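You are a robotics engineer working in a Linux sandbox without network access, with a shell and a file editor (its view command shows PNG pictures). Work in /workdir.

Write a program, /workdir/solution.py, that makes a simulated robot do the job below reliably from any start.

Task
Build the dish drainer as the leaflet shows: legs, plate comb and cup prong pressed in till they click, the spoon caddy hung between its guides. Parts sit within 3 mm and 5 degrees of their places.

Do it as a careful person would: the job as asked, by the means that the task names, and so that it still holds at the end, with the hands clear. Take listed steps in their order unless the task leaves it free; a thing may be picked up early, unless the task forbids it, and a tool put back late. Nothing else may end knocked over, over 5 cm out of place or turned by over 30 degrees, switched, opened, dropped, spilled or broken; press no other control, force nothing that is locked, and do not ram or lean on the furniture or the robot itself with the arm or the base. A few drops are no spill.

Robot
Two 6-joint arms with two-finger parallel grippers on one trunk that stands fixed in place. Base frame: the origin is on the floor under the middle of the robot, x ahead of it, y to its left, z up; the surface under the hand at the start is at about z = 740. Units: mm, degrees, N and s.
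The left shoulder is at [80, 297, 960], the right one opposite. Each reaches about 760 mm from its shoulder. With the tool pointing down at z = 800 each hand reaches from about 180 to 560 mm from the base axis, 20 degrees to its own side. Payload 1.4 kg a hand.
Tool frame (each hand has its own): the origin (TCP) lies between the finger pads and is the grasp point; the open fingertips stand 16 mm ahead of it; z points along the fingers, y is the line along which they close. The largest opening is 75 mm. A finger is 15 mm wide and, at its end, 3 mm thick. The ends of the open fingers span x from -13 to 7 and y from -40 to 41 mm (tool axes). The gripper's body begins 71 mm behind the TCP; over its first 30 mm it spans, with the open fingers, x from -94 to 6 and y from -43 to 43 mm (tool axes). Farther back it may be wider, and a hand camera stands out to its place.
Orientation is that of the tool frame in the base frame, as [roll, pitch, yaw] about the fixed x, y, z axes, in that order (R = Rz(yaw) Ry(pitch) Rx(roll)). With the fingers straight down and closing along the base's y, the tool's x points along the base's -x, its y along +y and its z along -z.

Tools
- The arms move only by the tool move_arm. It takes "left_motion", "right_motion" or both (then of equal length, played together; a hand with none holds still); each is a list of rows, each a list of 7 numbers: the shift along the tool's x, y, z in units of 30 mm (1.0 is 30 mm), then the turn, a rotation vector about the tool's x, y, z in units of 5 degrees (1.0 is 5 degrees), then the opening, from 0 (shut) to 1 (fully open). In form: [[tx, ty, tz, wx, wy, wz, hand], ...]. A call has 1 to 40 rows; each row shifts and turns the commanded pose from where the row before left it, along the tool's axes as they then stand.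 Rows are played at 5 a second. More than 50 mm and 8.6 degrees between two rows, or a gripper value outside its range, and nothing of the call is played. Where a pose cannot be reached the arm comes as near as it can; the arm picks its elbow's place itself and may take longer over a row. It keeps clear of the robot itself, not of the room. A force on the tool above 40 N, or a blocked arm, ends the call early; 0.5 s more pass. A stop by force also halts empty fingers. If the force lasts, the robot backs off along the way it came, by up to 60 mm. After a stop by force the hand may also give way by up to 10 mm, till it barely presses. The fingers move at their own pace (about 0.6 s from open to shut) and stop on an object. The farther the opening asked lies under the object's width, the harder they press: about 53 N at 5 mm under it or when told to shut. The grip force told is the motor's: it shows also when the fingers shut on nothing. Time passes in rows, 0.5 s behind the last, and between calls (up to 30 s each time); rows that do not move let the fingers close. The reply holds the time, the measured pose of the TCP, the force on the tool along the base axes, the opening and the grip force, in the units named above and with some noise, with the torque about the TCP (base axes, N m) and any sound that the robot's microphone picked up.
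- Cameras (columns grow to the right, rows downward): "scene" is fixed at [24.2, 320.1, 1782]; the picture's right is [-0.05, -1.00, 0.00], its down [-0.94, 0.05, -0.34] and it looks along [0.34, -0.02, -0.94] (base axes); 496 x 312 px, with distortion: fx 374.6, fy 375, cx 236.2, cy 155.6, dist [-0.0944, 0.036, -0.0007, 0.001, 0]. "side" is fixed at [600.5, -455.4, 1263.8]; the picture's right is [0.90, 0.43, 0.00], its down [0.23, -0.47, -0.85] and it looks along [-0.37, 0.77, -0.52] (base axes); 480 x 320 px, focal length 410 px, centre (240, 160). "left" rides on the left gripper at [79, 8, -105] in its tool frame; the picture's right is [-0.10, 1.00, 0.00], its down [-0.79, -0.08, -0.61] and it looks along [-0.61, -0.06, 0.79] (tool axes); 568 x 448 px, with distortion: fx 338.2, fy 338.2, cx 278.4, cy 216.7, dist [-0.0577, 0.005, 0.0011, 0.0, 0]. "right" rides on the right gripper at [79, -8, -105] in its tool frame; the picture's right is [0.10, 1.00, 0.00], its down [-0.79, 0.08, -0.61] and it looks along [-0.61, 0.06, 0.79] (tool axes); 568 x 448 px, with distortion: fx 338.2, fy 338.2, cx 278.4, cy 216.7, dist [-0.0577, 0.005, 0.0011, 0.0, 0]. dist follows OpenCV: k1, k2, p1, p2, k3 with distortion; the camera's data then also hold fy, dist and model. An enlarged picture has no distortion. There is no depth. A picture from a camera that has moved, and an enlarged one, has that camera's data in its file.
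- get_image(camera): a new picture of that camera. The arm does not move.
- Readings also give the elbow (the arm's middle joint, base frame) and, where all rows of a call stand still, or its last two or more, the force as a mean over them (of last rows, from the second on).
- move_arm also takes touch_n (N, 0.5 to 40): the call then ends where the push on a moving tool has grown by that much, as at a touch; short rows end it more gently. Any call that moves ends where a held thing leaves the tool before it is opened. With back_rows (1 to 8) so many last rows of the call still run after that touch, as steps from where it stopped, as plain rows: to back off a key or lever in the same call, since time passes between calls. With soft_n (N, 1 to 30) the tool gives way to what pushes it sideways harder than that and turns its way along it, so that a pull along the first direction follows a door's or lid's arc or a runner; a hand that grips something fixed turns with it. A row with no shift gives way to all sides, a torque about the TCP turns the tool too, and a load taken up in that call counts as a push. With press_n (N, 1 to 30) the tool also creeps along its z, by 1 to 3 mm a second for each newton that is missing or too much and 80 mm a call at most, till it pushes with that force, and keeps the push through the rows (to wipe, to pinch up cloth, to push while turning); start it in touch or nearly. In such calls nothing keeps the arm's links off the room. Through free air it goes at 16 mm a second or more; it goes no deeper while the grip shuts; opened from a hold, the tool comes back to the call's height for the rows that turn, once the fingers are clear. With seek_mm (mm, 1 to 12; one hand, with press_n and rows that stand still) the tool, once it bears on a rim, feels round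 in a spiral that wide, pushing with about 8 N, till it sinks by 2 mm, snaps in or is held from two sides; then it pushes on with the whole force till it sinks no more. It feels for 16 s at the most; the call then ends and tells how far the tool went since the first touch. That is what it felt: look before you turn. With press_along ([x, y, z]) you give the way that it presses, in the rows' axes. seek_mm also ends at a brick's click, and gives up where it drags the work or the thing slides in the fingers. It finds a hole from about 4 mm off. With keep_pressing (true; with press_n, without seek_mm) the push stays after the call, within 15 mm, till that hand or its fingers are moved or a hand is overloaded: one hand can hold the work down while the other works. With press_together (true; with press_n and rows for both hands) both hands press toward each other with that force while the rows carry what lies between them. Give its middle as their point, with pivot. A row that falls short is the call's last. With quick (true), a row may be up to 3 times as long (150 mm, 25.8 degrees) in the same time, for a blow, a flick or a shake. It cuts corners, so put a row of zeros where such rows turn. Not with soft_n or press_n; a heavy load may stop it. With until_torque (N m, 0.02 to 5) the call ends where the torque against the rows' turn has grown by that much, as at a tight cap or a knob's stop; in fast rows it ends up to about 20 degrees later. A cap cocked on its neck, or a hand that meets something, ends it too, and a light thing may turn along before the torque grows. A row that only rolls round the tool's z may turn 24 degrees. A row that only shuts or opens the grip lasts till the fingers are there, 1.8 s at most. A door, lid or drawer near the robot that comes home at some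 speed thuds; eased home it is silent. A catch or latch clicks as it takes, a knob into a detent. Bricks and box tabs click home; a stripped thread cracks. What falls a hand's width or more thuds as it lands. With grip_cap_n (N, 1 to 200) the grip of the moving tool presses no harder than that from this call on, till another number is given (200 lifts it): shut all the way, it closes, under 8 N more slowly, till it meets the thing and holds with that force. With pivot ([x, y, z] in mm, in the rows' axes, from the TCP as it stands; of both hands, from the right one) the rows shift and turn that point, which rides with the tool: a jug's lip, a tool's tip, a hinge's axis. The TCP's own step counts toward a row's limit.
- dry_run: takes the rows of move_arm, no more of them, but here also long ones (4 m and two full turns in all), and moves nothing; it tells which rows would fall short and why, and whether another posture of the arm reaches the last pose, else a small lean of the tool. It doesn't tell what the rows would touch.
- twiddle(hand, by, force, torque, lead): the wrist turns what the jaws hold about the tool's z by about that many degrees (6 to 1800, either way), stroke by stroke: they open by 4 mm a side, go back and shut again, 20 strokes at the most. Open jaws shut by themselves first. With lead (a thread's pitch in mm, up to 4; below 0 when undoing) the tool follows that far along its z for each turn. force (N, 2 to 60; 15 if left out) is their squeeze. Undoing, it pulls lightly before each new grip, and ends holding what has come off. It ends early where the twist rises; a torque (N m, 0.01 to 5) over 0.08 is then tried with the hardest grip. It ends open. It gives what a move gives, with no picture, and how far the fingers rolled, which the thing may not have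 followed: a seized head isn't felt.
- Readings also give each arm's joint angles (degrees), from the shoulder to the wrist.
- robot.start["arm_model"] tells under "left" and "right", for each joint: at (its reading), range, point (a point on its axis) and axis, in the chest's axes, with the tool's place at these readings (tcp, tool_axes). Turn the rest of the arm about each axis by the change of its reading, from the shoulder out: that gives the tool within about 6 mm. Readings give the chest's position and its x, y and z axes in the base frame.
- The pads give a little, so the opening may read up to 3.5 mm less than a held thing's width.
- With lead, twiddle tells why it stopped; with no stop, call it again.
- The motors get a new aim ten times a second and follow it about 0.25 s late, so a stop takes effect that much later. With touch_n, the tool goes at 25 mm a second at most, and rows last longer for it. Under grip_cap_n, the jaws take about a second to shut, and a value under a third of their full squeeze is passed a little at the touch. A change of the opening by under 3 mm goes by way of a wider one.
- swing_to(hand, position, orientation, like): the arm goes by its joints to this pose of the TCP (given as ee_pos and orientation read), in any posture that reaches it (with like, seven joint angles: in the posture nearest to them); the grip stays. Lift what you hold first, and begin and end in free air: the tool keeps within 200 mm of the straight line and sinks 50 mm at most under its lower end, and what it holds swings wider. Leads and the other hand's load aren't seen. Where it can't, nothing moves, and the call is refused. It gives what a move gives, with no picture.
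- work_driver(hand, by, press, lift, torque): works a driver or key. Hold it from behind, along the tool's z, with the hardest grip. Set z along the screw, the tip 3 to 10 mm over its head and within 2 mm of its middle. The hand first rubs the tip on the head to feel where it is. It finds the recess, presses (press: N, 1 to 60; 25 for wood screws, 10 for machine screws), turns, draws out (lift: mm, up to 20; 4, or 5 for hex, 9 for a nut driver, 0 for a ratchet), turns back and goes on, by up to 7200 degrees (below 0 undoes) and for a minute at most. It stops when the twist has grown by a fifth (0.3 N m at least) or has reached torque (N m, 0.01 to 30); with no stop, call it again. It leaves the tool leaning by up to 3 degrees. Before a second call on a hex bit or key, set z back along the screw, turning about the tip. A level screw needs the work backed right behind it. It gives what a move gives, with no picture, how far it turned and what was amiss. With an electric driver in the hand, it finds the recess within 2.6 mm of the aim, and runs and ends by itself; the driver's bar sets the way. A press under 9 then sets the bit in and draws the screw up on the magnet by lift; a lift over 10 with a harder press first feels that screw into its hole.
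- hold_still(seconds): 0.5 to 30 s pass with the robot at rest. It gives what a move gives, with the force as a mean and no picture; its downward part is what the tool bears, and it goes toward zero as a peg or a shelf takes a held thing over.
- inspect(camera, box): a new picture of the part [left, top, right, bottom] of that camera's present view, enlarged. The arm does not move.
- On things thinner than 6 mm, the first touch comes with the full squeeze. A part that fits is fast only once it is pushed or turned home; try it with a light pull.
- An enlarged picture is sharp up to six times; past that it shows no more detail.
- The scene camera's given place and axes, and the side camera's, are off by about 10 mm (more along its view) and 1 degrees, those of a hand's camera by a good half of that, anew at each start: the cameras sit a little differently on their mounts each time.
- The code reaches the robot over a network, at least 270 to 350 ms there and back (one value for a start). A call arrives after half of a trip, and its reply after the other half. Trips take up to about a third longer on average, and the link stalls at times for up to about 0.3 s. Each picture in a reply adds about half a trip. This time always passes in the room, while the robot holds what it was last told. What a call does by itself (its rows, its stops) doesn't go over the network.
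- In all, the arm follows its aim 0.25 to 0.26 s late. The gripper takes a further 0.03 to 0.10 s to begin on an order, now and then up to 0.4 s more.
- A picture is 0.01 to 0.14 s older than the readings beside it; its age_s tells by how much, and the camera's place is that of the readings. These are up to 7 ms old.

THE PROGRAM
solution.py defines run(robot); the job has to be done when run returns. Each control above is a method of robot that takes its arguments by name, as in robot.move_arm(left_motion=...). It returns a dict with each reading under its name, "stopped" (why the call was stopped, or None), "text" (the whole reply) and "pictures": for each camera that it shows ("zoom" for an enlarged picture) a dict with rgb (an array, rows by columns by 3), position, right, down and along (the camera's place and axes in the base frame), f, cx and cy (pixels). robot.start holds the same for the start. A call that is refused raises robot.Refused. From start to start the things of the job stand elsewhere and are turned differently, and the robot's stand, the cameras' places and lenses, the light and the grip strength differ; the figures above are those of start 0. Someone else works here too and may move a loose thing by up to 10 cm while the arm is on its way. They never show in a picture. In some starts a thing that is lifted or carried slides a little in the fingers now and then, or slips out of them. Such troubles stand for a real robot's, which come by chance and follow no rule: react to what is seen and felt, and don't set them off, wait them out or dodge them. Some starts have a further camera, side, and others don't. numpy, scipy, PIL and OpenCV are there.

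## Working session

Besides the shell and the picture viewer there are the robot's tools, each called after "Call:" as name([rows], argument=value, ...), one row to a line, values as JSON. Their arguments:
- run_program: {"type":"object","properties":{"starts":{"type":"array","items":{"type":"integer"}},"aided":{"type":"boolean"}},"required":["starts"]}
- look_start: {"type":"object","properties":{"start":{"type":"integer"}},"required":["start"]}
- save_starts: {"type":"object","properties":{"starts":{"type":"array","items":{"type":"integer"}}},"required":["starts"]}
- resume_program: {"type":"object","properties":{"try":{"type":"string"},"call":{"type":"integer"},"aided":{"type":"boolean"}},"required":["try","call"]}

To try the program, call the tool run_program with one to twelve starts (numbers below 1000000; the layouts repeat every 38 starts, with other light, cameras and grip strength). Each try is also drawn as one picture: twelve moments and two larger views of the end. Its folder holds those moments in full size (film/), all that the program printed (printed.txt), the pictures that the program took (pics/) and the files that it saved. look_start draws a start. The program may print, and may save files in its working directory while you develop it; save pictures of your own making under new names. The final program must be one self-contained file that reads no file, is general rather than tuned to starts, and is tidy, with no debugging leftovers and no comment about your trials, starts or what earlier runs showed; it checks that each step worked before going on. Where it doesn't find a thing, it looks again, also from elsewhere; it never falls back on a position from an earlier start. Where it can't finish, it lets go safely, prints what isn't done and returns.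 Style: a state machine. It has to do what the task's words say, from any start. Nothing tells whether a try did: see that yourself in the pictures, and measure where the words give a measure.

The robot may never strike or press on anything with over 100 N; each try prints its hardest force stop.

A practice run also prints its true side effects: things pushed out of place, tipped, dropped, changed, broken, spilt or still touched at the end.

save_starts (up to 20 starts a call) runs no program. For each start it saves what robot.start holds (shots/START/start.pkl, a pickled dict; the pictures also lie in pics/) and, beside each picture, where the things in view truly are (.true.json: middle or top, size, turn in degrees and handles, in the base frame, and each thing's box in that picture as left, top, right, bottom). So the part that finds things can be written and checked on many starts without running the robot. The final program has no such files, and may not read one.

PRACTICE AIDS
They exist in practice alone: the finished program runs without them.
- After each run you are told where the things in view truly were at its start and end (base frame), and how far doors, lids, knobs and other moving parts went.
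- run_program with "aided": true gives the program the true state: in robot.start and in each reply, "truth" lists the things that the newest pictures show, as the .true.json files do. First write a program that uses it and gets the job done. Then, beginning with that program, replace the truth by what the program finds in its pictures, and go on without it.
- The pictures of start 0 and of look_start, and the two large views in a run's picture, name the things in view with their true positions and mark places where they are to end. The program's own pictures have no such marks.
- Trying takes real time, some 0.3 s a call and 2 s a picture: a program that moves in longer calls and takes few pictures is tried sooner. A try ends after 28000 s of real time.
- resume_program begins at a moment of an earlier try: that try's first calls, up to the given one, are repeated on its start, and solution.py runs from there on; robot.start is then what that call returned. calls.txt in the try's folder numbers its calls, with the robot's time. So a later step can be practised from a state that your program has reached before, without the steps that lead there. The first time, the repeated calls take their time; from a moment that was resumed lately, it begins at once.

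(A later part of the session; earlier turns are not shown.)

```bash
cd /workdir; cat src/j_job.py
```

```text
# -------------------------------------------------------------------------------------------------------- the job

class Job:
    """The state machine. Each state is a method that returns the next state.

    In all:          survey -> search -> calibrate -> examine -> choose -> ... -> survey -> ... -> choose -> finish
    To fit a part:   choose -> approach -> grip -> carry -> seat [-> press [-> pull]] -> release -> choose
    To hand it on:   choose -> approach -> grip -> carry -> set_down -> release -> choose
    To clear a way:  choose -> make_room -> approach -> grip -> carry -> set_down -> release -> choose
    After a Setback: recover [-> lay_down -> recover] -> survey -> search -> examine -> choose
    """

    MOST_ATTEMPTS = 12      # with one part
    MOST_LOWERINGS = 7      # in one attempt
    PRESS_FORCES = (4, 8, 12, 15, 18, 21, 23)

    def __init__(self, robot):
        self.scene, self.troubles = Scene(robot), (Setback, robot.Refused)
        self.finder, self.planner = Finder(self.scene), Planner(self.scene)
        self.overview = self.part = self.plan = self.arm = None
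        self.calibrated = self.surveyed = False
        self.aside = False      # whether the part is only to be put out of the way
        self.attempts, self.bad_looks = Counter(), 0

    def run(self):
        state = self.survey
        while state is not None and self.attempts[self.part] < self.MOST_ATTEMPTS + 8:
            try:
                state = state()
            except self.troubles as trouble:
                print(f'{state.__name__}: {trouble}')
                self.attempts[self.part] += 1
                if state in (self.approach, self.grip, self.carry, self.set_down, self.seat, self.pull):
                    self.part.failed_carries.append(self.plan)
                state = self.recover if self.attempts[self.part] < self.MOST_ATTEMPTS + 4 else self.finish
        left = [part.name for part in self.scene.parts if not part.fitted]
        print('Not fitted: ' + ', '.join(left) if left else 'The dish drainer is built.')

    # ---- states

    def survey(self):
        """With the hands out of the way, checks on the things that are known and finds the others."""
        scene = self.scene
        for arm in scene.arms[::-1]:
            self.park(arm)
        self.overview = self.overview or scene.view(scene.overhead)
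        for thing in scene.loose():
            if not thing.found or self.finder.looks_gone(thing) or scene.check(thing)[thing] is False:
                thing.fitted &= thing is scene.basket
                self.finder.find(scene.overhead, thing)
        self.surveyed = True
        return self.search

    def search(self):
        """Looks with the hands' cameras for what wasn't found from overhead."""
        scene = self.scene
        for arm in scene.arms[::-1]:
            for x, y, heading in SEARCH_VIEWS[arm.hand]:
                if scene.missing() and not arm.held and self.face(arm, (x, y, TABLE), heading, 420):
                    scene.observe_all(arm.camera, scene.view(arm.camera))
                    for thing in scene.missing():
                        self.finder.find(arm.camera, thing)
        if scene.missing():
            scene.basket.fitted &= scene.basket.found
            self.attempts[self.part] += 2
            raise Setback('not found: ' + ', '.join(thing.name for thing in scene.missing()))
        return self.examine if self.calibrated else self.calibrate

    def calibrate(self):
        """Each hand looks at its own fingers and at the things from several sides, which tells its arm's errors."""
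        scene = self.scene
        left, right = scene.arms
        for arm, tour in ((right, (scene.tray, scene.tray, scene.tray, scene.pan)),
                          (left, (scene.basket, scene.pan, scene.pan, scene.tray))):
            for thing, heading, opening in zip(tour, (0, 50, -50, 0), (20, 75, 45, 45)):
                arm.opening = opening
                if self.face(arm, thing.centre(), heading, 340):
                    view = scene.view(arm.camera)
                    scene.see_fingers(arm, view)
                    scene.observe_all(arm.camera, view)
        self.planner.map_table(scene.overhead, self.overview)
        self.calibrated = True
        return self.examine

    def examine(self):
        """Looks from several sides at a newly found part that might lie another way round."""
        scene = self.scene
        for part in (part for part in scene.parts if part.ambiguous):
            arm, votes = min(scene.arms, key=lambda arm: (bool(arm.held), norm(part.centre() - arm_base(arm.hand)))), 0
            arm.opening = 75
            for heading in (-50, 50, 0):
                if self.face(arm, part.centre(), heading, 300):
                    scene.observe_all(arm.camera, scene.view(arm.camera), part)
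                    votes += self.finder.rate_lookalikes(arm.camera, part)
            part.turn_over(LOOKALIKES[part.name][np.argmax(votes)])
            scene.observe(arm.camera, scene.view(arm.camera, part.centre(), part.shape.radius + 15), part)
        return self.choose

    def choose(self):
        """Takes the leaflet's next step; with none left, it has everything looked over once more."""
        scene = self.scene
        scene.join_stand()
        for part in (scene.basket, scene.caddy):
            part.fitted = any(scene.sits_at(part, *goal) for goal in scene.goals(part))
        held = [arm.held for arm in scene.arms if arm.held]
        todo = [part for part in scene.parts if not part.fitted]
        if not self.surveyed and (not todo or any(map(self.finder.looks_gone, scene.loose()))):
            return self.survey
        if not todo:
            return self.finish
        due = [part for part in todo if part.kind is todo[0].kind]
        self.part = min(held or due, key=lambda one: (tilt_of(one.pose()) > 45, norm(one.centre() - arm_base('left'))))
        self.surveyed, self.aside = False, self.part not in due
        if self.giving_up():
            return self.finish
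        if not self.replan():
            return self.make_room
        return self.carry if held else self.approach

    def make_room(self):
        """With no way to take the part to its place, frees the hand, or else turns to the part that is in the way."""
        if self.holding():
            self.aside = True
            return self.carry if self.replan() else self.lay_down
        wanted = self.part
        self.part = self.planner.obstacle(wanted, self.destinations()) or wanted
        self.aside = self.part.kind is not wanted.kind
        if self.part is wanted or not self.replan():
            raise Setback(f'no way to take the {wanted.name} to its place')
        return self.approach

    def approach(self):
        """Brings the open fingers round the part, looking on the way that it is still there."""
        arm, part, grasp, planned = self.arm, self.part, self.plan.grasp, self.part.centre()

        def goal(height=0.0):
            return shift(z=height) @ part.pose() @ grasp.pose

        def check_part():
            seen = self.look()
            if seen.get(part) is False or norm(part.centre() - planned) > 15:
                raise Setback(f'the {part.name} is not where it was')
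            return seen

        arm.opening = grasp.opening
        self.go(arm, goal(HOVER))
        self.check_surroundings(check_part())
        for height in (45, 12):
            arm.line_to(goal(height))
            check_part()
        if not arm.lower(goal(), [(0, 0, 0)], 1.2) and abs(arm.miss(goal(), (0, 0, 0))[2]) > 4:
            raise Setback(f'the fingers do not get down to the {part.name}')
        return self.grip

    def grip(self):
        """Shuts the fingers and lifts the part, unless it stands in its seat already and only needs pressing."""
        arm, part = self.arm, self.part
        arm.set_opening(0, 6)
        if not max(self.plan.grasp.width - 5, 0.8) < arm.width < self.plan.grasp.width + 4:
            raise Setback(f'the fingers shut to {arm.width} mm on the {part.name}')
        if part.parent:
            part.parent.jostle()
        part.ride_on(arm, 1.5, 0.4, 2, 2)
        if part is self.scene.caddy:    # from so near its turn hardly shows, but the pads set it square
            part.feel(arm, inv(self.plan.grasp.pose), (30, 30, 30, 30, 30, 0.25))
        arm.held, arm.sounds, self.bad_looks = part, '', 0
        if self.plan.final and self.fitting().clicks and norm(arm.miss(self.tool_at(0), self.feet())).max() < 7:
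            return self.press
        arm.rise(HOVER)
        self.check_hold()
        return self.carry

    def carry(self):
        """Takes the part over its place, which is chosen anew for the way it really sits in the hand."""
        intended = self.plan
        if not self.replan():
            raise Setback(f'no way to take the {self.part.name} on as it is held')
        if intended.final and not self.plan.final:
            self.part.failed_carries.append(intended)
        if self.part is self.scene.basket and self.plan.support:    # the last clear view of the legs from overhead
            self.plan.support.unsettle(self.plan.support.spread(2, 0, 0, 0.6))
            self.check_place()
        self.go(self.arm, self.tool_at(HOVER, -12 * self.fitting().wall))
        self.check_surroundings(self.check_place())
        into_seat = any(support is self.plan.support and norm(seat[:3, 3] - self.plan.seat[:3, 3]) < 1
                        for support, seat in self.scene.free_seats(self.part))
        return self.seat if into_seat else self.set_down

    def set_down(self):
        """Puts the part down where one of the hands can take it on."""
        arm = self.arm
        arm.line_to(self.tool_at(16))
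        self.check_hold()
        arm.lower(self.tool_at(4), self.feet(), 2.5)
        arm.lower(self.tool_at(-6), self.feet())
        if self.height() > 6:
            raise Setback(f'the {self.part.name} does not come down')
        return self.release

    def seat(self):
        """Lowers the part into its seat by sight. Where it comes to bear beside that, it is lifted and tried again."""
        arm, fitting, misses = self.arm, self.fitting(), []
        top, wall, tip = fitting.gates[0], fitting.wall, 2.5 * norm(fitting.wall)
        arm.line_to(self.tool_at(top + 32, -12 * wall, tip))
        self.check_place()
        while len(misses) < self.MOST_LOWERINGS:
            aim = likeliest_aim(misses, wall, apply(inv(self.place()), arm_base(arm.hand))[:2])
            arm.line_to(self.tool_at(top + 16, -8 * wall, tip))
            self.check_place()
            arm.lower(self.tool_at(top + 8, aim - 2 * wall, tip), self.feet(), 1.5)
            self.look_closely()
            arm.lower(self.tool_at(top + 1.5, aim + 1.5 * wall, tip), self.feet(), 0.6 + norm(wall))
            for gate in fitting.gates[1:]:
                if self.height() > top + 5 or not arm.lower(self.tool_at(top - 4), self.feet()):
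                    break
                self.look_closely()
                arm.lower(self.tool_at(gate + 1.5, aim + wall * self.beside(arm.pose())), self.feet(), 0.6)
            else:
                arm.lower(self.tool_at(-4), self.feet())
            misses.append(self.beside(arm.touchdown))
            self.plan.support.jostle()
            self.check_hold()
            if self.clicked() or self.height() < fitting.entered:
                return self.press if fitting.clicks and self.plan.final else self.release
            arm.line_to(self.tool_at(top + 26, -4 * wall))
        self.bad_looks += 2 * (self.part.name != 'leg')     # a leg's hold is plain to see, and it can't be laid down
        raise Setback(f'the {self.part.name} does not go in')

    def press(self):
        """Presses harder and harder till the part has clicked and is home."""
        arm, part, plan = self.arm, self.part, self.plan
        part.feel(plan.support, plan.seat, (0.5, 0.5, 30, 30, 30, 30))
        for force in self.PRESS_FORCES:
            with suppress(*self.troubles):      # far out, the arm gives up a high force as soon as it has reached it
                arm.push(self.tool_at(0), part.pose()[:3, 3], force)
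            if self.clicked():
                arm.push(self.tool_at(0), part.pose()[:3, 3], 8)
                part.feel(plan.support, plan.seat, (0.3, 0.3, 0.5, 1, 1, 30))
                return self.release
        return self.pull

    def pull(self):
        """With no click heard, a light pull tells: a part that is fast stays down or takes its support along."""
        arm, part, scene, support = self.arm, self.part, self.scene, self.plan.support
        arm.push(self.tool_at(0), part.centre(), 0)
        self.check_hold()
        for _ in range(8):
            if self.height() < 5:
                arm.nudge((0, 0, 2.5, 0, 0, 0), part.centre())
        fit = scene.fit(arm.camera, scene.view(arm.camera), support, support.spread(2, 3, 2, 1))
        if fit is None or (inv(arm.camera.pose() @ fit.pose @ self.plan.seat) @ part.pose())[2, 3] > 2:
            raise Setback(f'the {part.name} does not click')
        arm.lower(self.tool_at(-4), self.feet())
        return self.release

    def release(self):
        """Eases off, lets go, and looks that the part stays as it should."""
        arm, part, plan = self.arm, self.part, self.plan
        fast = self.fitting().clicks and (plan.final or self.clicked())
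        arm.push(arm.pose(), part.centre(), 1)
        self.let_go(arm)
        part.ride_on(plan.support, 1.5, 2, 2, 1.5)
        on_pins = fast or plan.final and part is self.scene.basket
        part.feel(plan.support, plan.seat, np.full(6, 0.3) if on_pins else (30, 30, 1, 1, 1, 30))
        part.fitted = fast
        self.attempts[part] += 1
        if plan.support:
            plan.support.jostle()
        arm.rise(HOVER)
        if self.look().get(part) is False:
            raise Setback(f'the {part.name} did not stay where it was put')
        return self.choose

    def recover(self):
        """Gets the hands clear, keeping what they hold well; the survey then shows how things stand."""
        if self.holding() and self.clicked():
            return self.release
        if self.holding() and self.slipped_out():
            self.forget_part()
        for arm in self.scene.arms:
            if not arm.held and arm.opening < 1:
                self.let_go(arm)
            if arm.pose()[2, 3] < TABLE + 200:
                arm.rise(HOVER)
        if self.holding() and self.bad_looks >= 2:
            return self.lay_down
        return self.finish if self.giving_up() else self.survey

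    def lay_down(self):
        """Puts a part that is given up, or that sits in the hand in no known way, on a free spot by touch."""
        arm, part = self.arm, self.part
        spots = self.planner.spots(part, part.kind.rests[:1])
        with suppress(*self.troubles):
            if self.replan([spot for spot in spots if spot[0]] or spots):     # within a rim, nothing rolls away
                self.go(arm, self.tool_at(HOVER))
        while arm.lower(shift(z=-40) @ arm.pose(), [(0, 0, 0)]):
            pass
        self.let_go(arm)
        self.forget_part()
        return self.recover

    def finish(self):
        """Takes the hands away, empty."""
        if self.holding():
            return self.lay_down
        for arm in self.scene.arms:
            self.park(arm)
        return None

    # ---- what the states share

    def giving_up(self):
        return self.attempts[self.part] >= self.MOST_ATTEMPTS or self.attempts[None] >= 3

    def holding(self):
        return any(arm.held for arm in self.scene.arms)

    def destinations(self):
        """The places that the part may go to. The legs go in from the side that only the left hand reaches."""
        if self.aside:
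            return self.planner.stops(self.part)
        goals = [place for place in self.scene.free_seats(self.part) if place[0] is not self.scene.tray]
        goals.sort(key=lambda goal: norm(pose_on(*goal)[:3, 3] - arm_base('right')))
        return goals[-1:] if self.part.name == 'leg' else goals

    def replan(self, goals=None):
        """Plans the next carry toward one of the goals, which are the destinations unless given. False if none."""
        goals = self.destinations() if goals is None else goals
        plan = goals and self.planner.next_carry(self.part, goals)
        if plan:
            self.plan, self.arm = plan._replace(final=plan.final and not self.aside), plan.arm
        return bool(plan)

    def fitting(self):
        return FITTINGS[self.part.name]

    def place(self):
        return pose_on(self.plan.support, self.plan.seat)

    def tool_at(self, height, offset=(0, 0), tip=0.0):
        """The tool's pose that has the held part this high over its place, its foot tipped away from the wall."""
        pivot = shift(*np.mean(self.fitting().feet, axis=0))
        return shift(z=height) @ self.place() @ shift(*offset) @ pivot @ rot(0, -tip) @ inv(self.part.local @ pivot)

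    def feet(self):
        return apply(self.part.local, self.fitting().feet)

    def height(self):
        return -self.arm.miss(self.tool_at(0), self.feet())[:, 2].min()

    def beside(self, tool):
        """How far the held part is beside its place with the tool at this pose, in that place's axes."""
        return (apply(inv(self.place()) @ tool, self.feet()) - self.fitting().feet).mean(0)[:2]

    def clicked(self):
        return 'snap' in self.arm.sounds or 'click' in self.arm.sounds

    def slipped_out(self):
        return self.arm.width < max(self.plan.grasp.width - 6, 0.8)

    def forget_part(self):
        self.part.ride_on(None, 0, 0, 0, 0)
        self.part.found, self.part.dropped, self.arm.held = False, True, None

    def look(self, *close_up):
        """Looks with the working hand's camera; tells for each thing whether it was seen."""
        return self.scene.observe_all(self.arm.camera, self.scene.view(self.arm.camera, *close_up), self.part)

    def look_closely(self):
        if self.part is self.scene.basket:
            self.check_place()
        else:
            feet = apply(self.place(), self.fitting().feet)
            self.look(feet.mean(0) + (0, 0, 20), self.part.shape.radius)

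    def check_hold(self):
        """Sees how the part sits in the hand, and against what lies under it."""
        if self.slipped_out():
            raise Setback(f'the {self.part.name} has slipped out')
        seen = self.look()
        self.bad_looks = self.bad_looks + 1 if seen.get(self.part) is False else 0
        if self.bad_looks:
            raise Setback(f'the {self.part.name} is not in the hand as it should be')
        return seen

    def check_place(self):
        """Also sees that the support is still there. The basket hides it from the hand, but not from overhead."""
        seen, support = self.check_hold(), self.plan.support
        if self.part is self.scene.basket and support:
            seen |= self.scene.check(self.part, support, around=apply(self.place(), self.part.shape.centre))
        if seen.get(support) is False:
            raise Setback(f'the {support.name} is not where it was')
        return seen

    def check_surroundings(self, seen):
        """Sees, also from overhead, that nothing near the hand has been moved, maybe into its way. A doubt that
        surveys keep dispelling doesn't hold up the job."""
        for thing in self.scene.loose() if self.attempts[self.part] < self.MOST_ATTEMPTS / 3 else ():
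            near = norm(thing.centre() - self.arm.pose()[:3, 3]) < thing.shape.radius + 220
            if near and (seen.get(thing) is False or self.finder.looks_gone(thing)):
                raise Setback(f'the {thing.name} is not where it was')

    def let_go(self, arm):
        arm.set_opening(min(arm.width + 12, 75))
        arm.held = None

    def go(self, arm, pose):
        for other in self.scene.arms:
            if other is not arm:
                self.park(other)
        arm.travel(self.planner.route(arm, arm.joints_near(pose)))

    def park(self, arm):
        """Turns the arm to its own side; with a load, only as far as there is table under that."""
        side = SIDE[arm.hand]
        joints = solve_joints(arm.hand, pointing_down(95, 520 * side, 980, 80 * side, 10))
        if arm.held:
            turned = [np.r_[yaw, arm.joints[1:]] for yaw in np.linspace(45 * side, arm.joints[0], 12)]
            safe = [one for one in turned if self.planner.over_table(tool_pose(arm.hand, one)[:3, 3])]
            joints = safe[0] if safe else arm.joints
        if abs(joints - arm.joints).max() > 5:
            arm.travel(self.planner.route(arm, joints))

    def face(self, arm, point, heading, distance):
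        """Brings the hand's camera to look at the point from a safe height. False if the arm can't."""
        dx, dy, _ = point - arm_base(arm.hand)
        cloud = self.planner.cloud()
        for lean in range(0, 60, 5):
            tool = pointing_down(0, 0, 0, np.degrees(np.arctan2(dy, dx)) + heading, lean)
            tool = shift(*point - apply(tool @ arm.camera.local, (0, -distance / 4, distance))) @ tool
            joints = arm.joints_for(tool)
            if (np.isfinite(strain(joints)) and clearance(gripper_body(75), tool, cloud) > 35
                    and trunk_gap(arm.hand, joints, 75) > 10):
                self.go(arm, tool)
                return True
        return False


# Where each hand looks for a missing thing: x, y and the turn of the hand.
SEARCH_VIEWS = {'right': [(480, -200, 0), (420, 0, 0), (550, -300, 40), (350, -200, -30), (620, -100, -30)],
                'left': [(480, 550, 0), (480, 250, 0), (420, 0, 0), (400, 680, -30), (620, 400, 30), (330, 300, 0)]}


def likeliest_aim(misses, wall, to_arm):
    """Where, beside its seat as seen, a part is likeliest to go in, given where it didn't. A wall settles one axis.
    Sight is least sure along the arm, and a sinking hand tends to drift away from that."""
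    free, (c, s) = 1 - abs(wall), to_arm / norm(to_arm)
    aims = np.mgrid[-6:6.1:0.2, -6:6.1:0.2].T.reshape(-1, 2) * free
    odds = np.exp(-np.hypot((aims @ (c, s) - 0.7) / 1.3, aims @ (-s, c) / 0.8))
    for miss in misses:
        odds *= 1 - 0.8 * np.exp(-(norm(aims - miss * free) / 1.8) ** 4)
    return aims[odds.argmax()]


def run(robot):
    Job(robot).run()
```

```bash
cd /workdir; cat src/g_scene.py src/h_find.py
```

```text
# -------------------------------------------------------------------------------------------------------- looking

class Scene:
    """The arms, cameras and things, and the looking that keeps them up to date."""

    FIT_NOISE = np.diag(np.square([0.15, 0.15, 0.25, 0.08, 0.08, 0.05]))
    SURE, SEEN, GONE = 0.55, 0.36, 0.3      # scores of a fit

    def __init__(self, robot):
        self.robot, self.belief = robot, Belief()
        self.arms = [Arm(self.belief, robot, hand) for hand in SIDE]
        pictures = {name: robot.start['pictures'].get(name) or self.picture(name) for name in ('scene', *SIDE)}
        for arm in self.arms:
            arm.camera = Camera(self.belief, arm.hand, pictures[arm.hand], arm)
        self.overhead = Camera(self.belief, 'scene', pictures['scene'])
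        self.things = [Thing(self.belief, name) for name in
                       ('tray', 'leaflet', 'basket', 'pan', 'comb', 'caddy', 'prong', 'leg', 'leg', 'leg', 'leg')]
        self.tray, self.leaflet, self.basket, self.pan, self.comb, self.caddy, self.prong, *self.legs = self.things
        self.large, self.inserts = self.things[:4], [self.comb, self.prong, self.caddy]
        self.parts = self.legs + [self.basket] + self.inserts       # in the leaflet's order

    def goals(self, part):
        """The places (support, seat) where a part belongs."""
        if part.name == 'leg':
            return [(self.pan, socket) for socket in SOCKETS]
        if part is self.basket and all(leg.fitted for leg in self.legs):
            return [(self.pan, BASKET_SEAT @ turn) for turn in self.pan.kind.turns]
        return [(self.basket, BASKET_PLACES[part.name])] if part.name in BASKET_PLACES and self.basket.fitted else []

    def join_stand(self):
        """Once all legs are in, the pan and they are seen as one thing."""
        if all(leg.fitted and leg in self.things for leg in self.legs):
            self.things, self.pan.shape = self.large + [self.comb, self.caddy, self.prong], stand_shape()

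    def free_seats(self, part):
        """The places made for a part, those on the tray too, that no other part is in."""
        seats = [(self.tray, holder) for holder in HOLDERS if part.name == 'leg'] + self.goals(part)
        others = [thing.pose()[:3, 3] for thing in self.things
                  if thing.found and thing.kind is part.kind and thing is not part]
        return [(support, seat) for support, seat in seats
                if support.found and all(norm(pose_on(support, seat)[:3, 3] - other) > 15 for other in others)]

    def sits_at(self, part, support, seat):
        """Whether the part is within what the job allows of this place. The basket hides the pan, but height and
        tilt tell: it comes down level only on the legs' pins."""
        middle = shift(*part.shape.centre)
        off = to_move(inv(pose_on(support, seat) @ middle) @ part.pose() @ middle)
        off /= (12, 12, 2.8, 1.5, 1.2, 4.5) if part is self.basket else (2.8, 2.8, 2.8, 4.5, 4.5, 4.5)
        return part.parent is support and norm(off.reshape(2, 3)).max() < 1

    def picture(self, name):
        return self.robot.get_image(camera=name)['pictures'][name]

    def view(self, camera, point=None, radius=0.0):
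        """A picture, enlarged round the point if one is given. One taken since the arms last moved will do."""
        moment = max(arm.reply['time'] for arm in self.arms)
        if camera.moment != moment:
            camera.moment, camera.views = moment, []
        lens, corners = camera.lens, None
        suitable = [view for view in camera.views if view.f[0] < 1.05 * lens.f[0]]
        if point is not None:
            seen = apply(inv(camera.pose()), point)
            half = max(radius * lens.f[0] * norm(seen) / max(seen[2], 1) ** 2, lens.size[1] / 12)
            if lens.shows(seen) and half < lens.size[1] / 2.4:
                middle = np.clip(lens.project(seen), half, lens.size - half)
                corners = np.r_[middle - half, middle + half].astype(int).tolist()
                suitable = [view for view in camera.views if view.f[0] > 0.35 * lens.f[0] * lens.size[1] / half
                            and view.shows(seen + 0.6 * radius * np.array([(1, 1, 0), (-1, -1, 0)])).all()]
        if not suitable:
            suitable = [View(self.robot.inspect(camera=camera.name, box=corners)['pictures']['zoom'] if corners
                             else self.picture(camera.name))]
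            camera.views += suitable
        return suitable[-1]

    def blockers(self, camera, thing):
        """What may hide the thing. The basket's slats would be mistaken for its edges, so it hides all behind it."""
        basket = self.basket
        within = thing in self.inserts and (thing.holder() or thing.parent is basket or basket.covers(thing.centre()))
        bodies = [(Body([basket.shape.bounds]), basket.pose(), 1.5) if other is basket and not within else
                  (other.shape, other.pose(), -0.5 if other in self.large else 0.7)
                  for other in self.things if other.found and other is not thing]
        bodies += [(body, pose, 0.5) for arm in self.arms for body, pose in arm.bodies(camera)]
        return [(body, inv(camera.pose()) @ pose, margin) for body, pose, margin in bodies]

    def doubt(self, camera, frame):
        """The covariance of a frame's pose as the camera sees it."""
        slope = self.belief.sensitivity(frame, camera)
        cov = slope @ self.belief.cov @ slope.T + self.FIT_NOISE
        if camera is self.overhead:     # from that far, depth and tilt hardly show
            sight = apply(inv(frame.pose()), camera.pose()[:3, 3]) / 150
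            cov += block_diag(np.outer(sight, sight), 0.1 * (np.eye(3) - np.outer(sight, sight) / (sight @ sight)))
        return cov

    def fit(self, camera, view, thing, slack=0, offset=np.eye(4)):
        return fit_shape(view, thing.shape, inv(camera.pose()) @ thing.pose() @ offset,
                         self.doubt(camera, thing) + slack, self.blockers(camera, thing))

    def accept(self, camera, frame, fit):
        move = to_move(inv(frame.pose()) @ camera.pose() @ fit.pose)
        self.belief.learn(self.belief.sensitivity(frame, camera), self.doubt(camera, frame), move, fit.information)

    def observe(self, camera, view, thing):
        """True if the picture shows the thing about where it should be, False if not, None if it can't tell.
        The thing is taken to have shifted a little where that fits clearly better."""
        best, best_slack = self.fit(camera, view, thing), None
        if best is None:
            return None
        in_own_hand = thing.holder() is not None and thing.holder() is camera.parent
        seen, gone = self.SEEN - 0.05 * in_own_hand, self.GONE - 0.05 * in_own_hand     # that near, edges look soft
        if thing.holder():
            shifts = [(2, 2, 3, 0.5), (5, 6, 10, 1)] if in_own_hand else []
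        elif thing in self.large:
            shifts = [(2, 0.2, 0.1, 1)] if best.amount > 60 else []
        else:
            shifts = [] if thing.fitted else [(2.5, 0.5, 1, 2)]
        trials = [(sigmas, 0) for sigmas in shifts[:1 + (best.score < self.SURE)]]
        if thing is self.comb:      # a fin further on, it looks much the same
            trials += itertools.product(shifts[:1], (-FIN_PITCH, FIN_PITCH))
        for sigmas, way in trials:
            slack = thing.spread(*sigmas)
            fit = self.fit(camera, view, thing, slack, shift(way)) or best
            still_shown = min(1.1 * fit.amount / (best.amount + 1), 1)
            if fit.score * still_shown > max(best.score, seen) + 0.04 + luck(fit):
                best, best_slack = fit, slack + np.diag([way ** 2, 0, 0, 0, 0, 0])
        if best.score < seen + luck(best):
            return False if best.score < min(seen - luck(best), gone) else None
        if best_slack is not None:
            thing.unsettle(best_slack)
        thing.looks += in_own_hand
        if thing.looks <= 3 or not in_own_hand:
            self.accept(camera, thing, best)
        return True

    def observe_all(self, camera, view, target=None):
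        """Observes all that a hand sees, a held thing first, then by how much shows of each. Small things other
        than the target are left out while they could be mistaken for each other."""
        gripper = gripper_body(round(camera.parent.width), False)

        def rank(thing):
            points = apply(inv(camera.pose()) @ thing.pose(), thing.shape.cloud[::7])
            hidden = gripper.hides(apply(camera.local, points), camera.local[:3, 3])
            return thing.holder() is not None, (view.shows(points) & ~hidden).mean() * thing.shape.radius

        return {thing: self.observe(camera, view, thing) for thing in sorted(self.things, key=rank, reverse=True)
                if thing.found and thing is not self.leaflet
                and (thing is target or thing in self.large or np.trace(self.doubt(camera, thing)[:3, :3]) < 150)}

    def check(self, *things, around=None):
        """Observes things in a picture from overhead that is enlarged round the first of them, or round a point."""
        view = self.view(self.overhead, things[0].centre() if around is None else around, things[0].shape.radius + 25)
        return {thing: self.observe(self.overhead, view, thing) for thing in things}

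    def loose(self):
        """The things that can get elsewhere by themselves; the basket stands for all that it is built up with."""
        return [thing for thing in self.things if not (
            thing.holder() or thing.fitted and FITTINGS[thing.name].clicks or thing is self.pan and self.basket.fitted)]

    def missing(self):
        return [thing for thing in self.things if not thing.found and thing is not self.leaflet]

    def see_fingers(self, arm, view):
        """Finds the fingers in a picture of the hand's own camera, which tells how that camera sits."""
        fingers = Shape(finger_solids(FINGER, arm.width), 1.5, outline_only=True)
        fit = fit_shape(view, fingers, inv(arm.camera.local), self.doubt(arm.camera, arm), ())
        if fit is not None and fit.score > self.SEEN:
            self.accept(arm.camera, arm, fit._replace(information=fit.information / 2))
# -------------------------------------------------------------------------------------------------------- finding

Guess = namedtuple('Guess', 'parent local sigmas')
Candidate = namedtuple('Candidate', 'worth guess view pose', defaults=(0.0, None, None, None))


class Finder:
    """Finds things whose place isn't known: patches of their colour are tried against their shape."""

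    CERTAIN, LIKELY = 0.87, 0.72                    # worths of a candidate
    LEVEL, ASKEW = (5, 0.3, 0.1, 6), (5, 4, 6, 8)   # sigmas of a guess

    def __init__(self, scene):
        self.scene = scene

    def unexplained(self, camera, view, thing):
        """Where the picture has the thing's colour and no known thing accounts for that."""
        alike = view.likeness(thing.kind.colour)
        for other in self.scene.things:
            colours = {thing.kind.colour, other.kind.colour}
            similar = (len(colours) == 1 or other.name == 'leaflet'
                       or colours == {'grey', 'white'} and thing.name != 'leg')
            if similar and other.found and other is not thing and not (thing.fitted and other is thing.parent):
                alike *= 1 - view.silhouette(other.shape.solids, inv(camera.pose()) @ other.pose())
        for body, pose in (piece for arm in self.scene.arms for piece in arm.bodies(camera)):
            alike *= 1 - view.silhouette(body.solids, inv(camera.pose()) @ pose)
        return alike

    def patches(self, camera, thing):
        """The likeliest places (x, y, floor): the thing's colour in a patch of its size, and not round about."""
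        basket, grid, found = self.scene.basket, ground_grid(thing.shape.radius / 10), []
        floors = [(TABLE + BASKET_SEAT[2, 3] * thing.fitted, True)]
        if thing is basket and self.scene.goals(basket):
            floors.append((TABLE + BASKET_SEAT[2, 3] + 13, self.scene.pan.covers(grid)))    # on top of the pins
        if thing in self.scene.inserts and basket.found:
            floors.append((basket.pose()[2, 3] + 5, basket.covers(grid)))
        self.scene.view(camera)
        maps = [(view, self.unexplained(camera, view, thing))
                for view in sorted(camera.views, key=lambda view: view.f[0])]
        for floor, allowed in floors:
            points = apply(inv(camera.pose()), grid + (0, 0, floor + 0.7 * thing.shape.centre[2]))
            ground = np.zeros(grid.shape[:2], np.float32)
            for view, alike in maps:
                ground = np.where(view.shows(points), sample(alike, view.project(points)), ground)
            around = [ndimage.shift(cv2.blur(ground, (3, 3)), (11 * np.cos(a), 11 * np.sin(a)), order=0, mode='nearest')
                      for a in np.arange(16) * np.pi / 8]
            blobs = (cv2.GaussianBlur(ground, (0, 0), 3.5) - np.sort(around, axis=0)[9:13].mean(0)) * allowed
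            found += [(value, *grid[row, column, :2], floor)
                      for value, (column, row) in peaks(blobs, 4, 5) if value > 0.03]
        return [place for _, *place in sorted(found, reverse=True)[:4]]

    def slide(self, camera, view, thing, pose):
        """Slides the thing's shape sideways from a pose to where its edges suit best: [(how well, pose)], or []."""
        back = inv(camera.pose())
        match = Match(view, thing.shape, back @ pose, self.scene.blockers(camera, thing))
        if match.amount <= LEAST_EDGE:
            return []
        pixels = view.project(apply(back, apply(pose, thing.shape.centre) + np.eye(3, k=-1)))
        slope = (pixels[1:] - pixels[0]).T
        size = thing.shape.radius * norm(slope.T).max()
        return [(value, shift(*np.linalg.solve(slope, way)) @ pose)
                for value, way in match.slide(0.6 * size, int(np.clip(size / 40, 2, 5)), 1)]

    def looks_gone(self, thing):
        """Whether what shows from overhead, past the arms, tells that the thing has left its place: it isn't seen
        there, or, as when it was pushed along an edge, it is seen clearly better nearby."""
        scene, camera, slack = self.scene, self.scene.overhead, thing.spread(2, 0, 0, 1)
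        view = thing.found and scene.view(camera, thing.centre(), thing.shape.radius + 25)
        fit = view and scene.fit(camera, view, thing, slack)
        if not fit:
            return False
        offsets = [inv(thing.pose()) @ pose for _, pose in self.slide(camera, view, thing, thing.pose())]
        rivals = [scene.fit(camera, view, thing, slack, offset) for offset in offsets if norm(offset[:3, 3]) > 6]
        return (fit.score < min(scene.SEEN - luck(fit), scene.GONE)
                or any(rival and rival.score > fit.score + 0.07 + luck(rival) for rival in rivals))

    def guesses(self, camera, view, thing, x, y, floor):
        """The ways of resting near a place in which the thing's edges suit the picture best."""
        scene, rated = self.scene, []
        if thing.shape.radius < 100 and (scene.tray.covers((x, y, TABLE)) or scene.pan.covers((x, y, TABLE))):
            floor = max(floor, TABLE + 4)
        for rest in thing.kind.rests:
            sigmas = self.ASKEW if tilt_of(rest) or floor > TABLE + 75 else self.LEVEL
            for yaw in yaws_of(thing.kind, rest, 7.5 if thing.shape.radius > 100 else 15):
                if yaw < 360 / MARKS.get(thing.name, (1,))[0]:
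                    slid = self.slide(camera, view, thing, resting(thing.shape, rest, x, y, floor, yaw))
                    rated += [(value, Guess(None, pose, sigmas)) for value, pose in slid]
        best = [guess for _, guess in sorted(rated, key=first, reverse=True)[:6]]
        return best + [Guess(None, shift(z=6) @ guess.local, self.ASKEW)    # it may have landed on a rim
                       for guess in best if thing.dropped and guess.sigmas == self.LEVEL]

    def rate(self, camera, view, thing, guess, former):
        """What the guess is worth, by its edges and by how much more of its colour is inside them than outside."""
        thing.put(guess.parent, guess.local, *guess.sigmas)
        fit, thing.found = self.scene.fit(camera, view, thing), False
        if fit is None or fit.score < self.scene.SEEN + 1.5 * luck(fit):
            return Candidate()
        alike, inside = self.unexplained(camera, view, thing), view.silhouette(thing.shape.solids, fit.pose)
        near = cv2.dilate(inside, np.ones((3, 3)), iterations=2 + int(np.sqrt(inside.sum()) / 12)) - inside
        agreement = (alike * inside).sum() / (inside.sum() + 1) - (alike * near).sum() / (near.sum() + 1)
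        turn = self.turn_by_marks(camera, view, thing, fit.pose, former) if thing.name in MARKS else np.eye(4)
        if turn is None or agreement < 0.1:
            return Candidate()
        usual = 0.1 * (guess.parent is not None) - 0.04 * (tilt_of(guess.local) > 45)
        worth = fit.score + min(agreement, 0.3) + 0.1 * agreement + usual
        return Candidate(worth, guess._replace(local=guess.local @ turn), view, fit.pose @ turn)

    def turn_by_marks(self, camera, view, thing, pose, former):
        """The turn that puts the thing's marks where the picture has them. Where that isn't clear, the one that comes
        nearest to its former pose, if it had one."""
        count, colour, marks = MARKS[thing.name]
        log = np.log(view.smooth + 4)
        tint = cv2.dilate(log[..., 1] - log[..., 0] if colour == 'teal' else view.likeness(colour), np.ones((5, 5)))
        turns = [rot(2, 360 * k / count) for k in range(count)]
        shown = [sample(tint, view.project(apply(pose @ turn, marks))).min() for turn in turns]
        if np.diff(np.sort(shown))[-1] > 0.1:
            return turns[np.argmax(shown)]
        if former is None:
            return None
        return max(turns, key=lambda turn: np.trace(inv(former) @ camera.pose() @ pose @ turn))

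    def find(self, camera, thing):
        """Looks closely at the thing's seats, then at what may be it in the whole picture. True if it is found."""
        scene, best = self.scene, Candidate()
        former, thing.found = thing.pose(), False
        known = former if former[2, 3] > 0 else None
        for support, seat in [] if thing.fitted else scene.free_seats(thing):
            if best.worth < self.CERTAIN:
                view = scene.view(camera, apply(support.pose() @ seat, thing.shape.centre), thing.shape.radius + 15)
                seated = Guess(support, seat, (0.7, 1, 1.5, 1))
                best = max(best, self.rate(camera, view, thing, seated, known), key=first)
        for x, y, floor in self.patches(camera, thing) if best.worth < self.CERTAIN else ():
            if best.worth < self.CERTAIN:
                view = scene.view(camera, (x, y, floor + thing.shape.centre[2]), thing.shape.radius + 30)
                best = max([best] + [self.rate(camera, view, thing, guess, known)
                                     for guess in self.guesses(camera, view, thing, x, y, floor)], key=first)
        if best.worth > self.LIKELY:
            self.adopt(camera, thing, best)
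        else:
            thing.put(None, former, 5, 1, 1, 3)
            thing.found = False
        return thing.found

    def adopt(self, camera, thing, candidate):
        """A guess that came from the picture itself says nothing of where the thing is; the fit alone does."""
        scene, (parent, local, (sideways, up, tilt, turn)) = self.scene, candidate.guess
        thing.put(parent, local, sideways if parent else 100, up, tilt, turn if parent else 30)
        fit = refine(candidate.view, thing.shape, inv(camera.pose()) @ thing.pose(), scene.doubt(camera, thing),
                     scene.blockers(camera, thing), candidate.pose, 1)
        scene.accept(camera, thing, fit)
        thing.ambiguous = parent is None and thing.name in LOOKALIKES
        if thing not in scene.large and parent is None and scene.tray.covers(thing.centre()):
            thing.ride_on(scene.tray, 0, 0, 0, 0)

    def rate_lookalikes(self, camera, thing):
        """How much an enlarged picture speaks for each of the ways round that look alike from afar."""
        scene, seen = self.scene, inv(camera.pose()) @ thing.pose()
        view, blockers = scene.view(camera, thing.centre(), thing.shape.radius + 15), scene.blockers(camera, thing)
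        cov = scene.doubt(camera, thing) + thing.spread(3, 3, 4, 4)
        fits = [fit_shape(view, thing.shape, seen @ turn, adjoint(inv(turn)) @ cov @ adjoint(inv(turn)).T, blockers)
                for turn in LOOKALIKES[thing.name]]
        return np.array([fit.score for fit in fits]) * min(fit.amount for fit in fits) if all(fits) else 0
```

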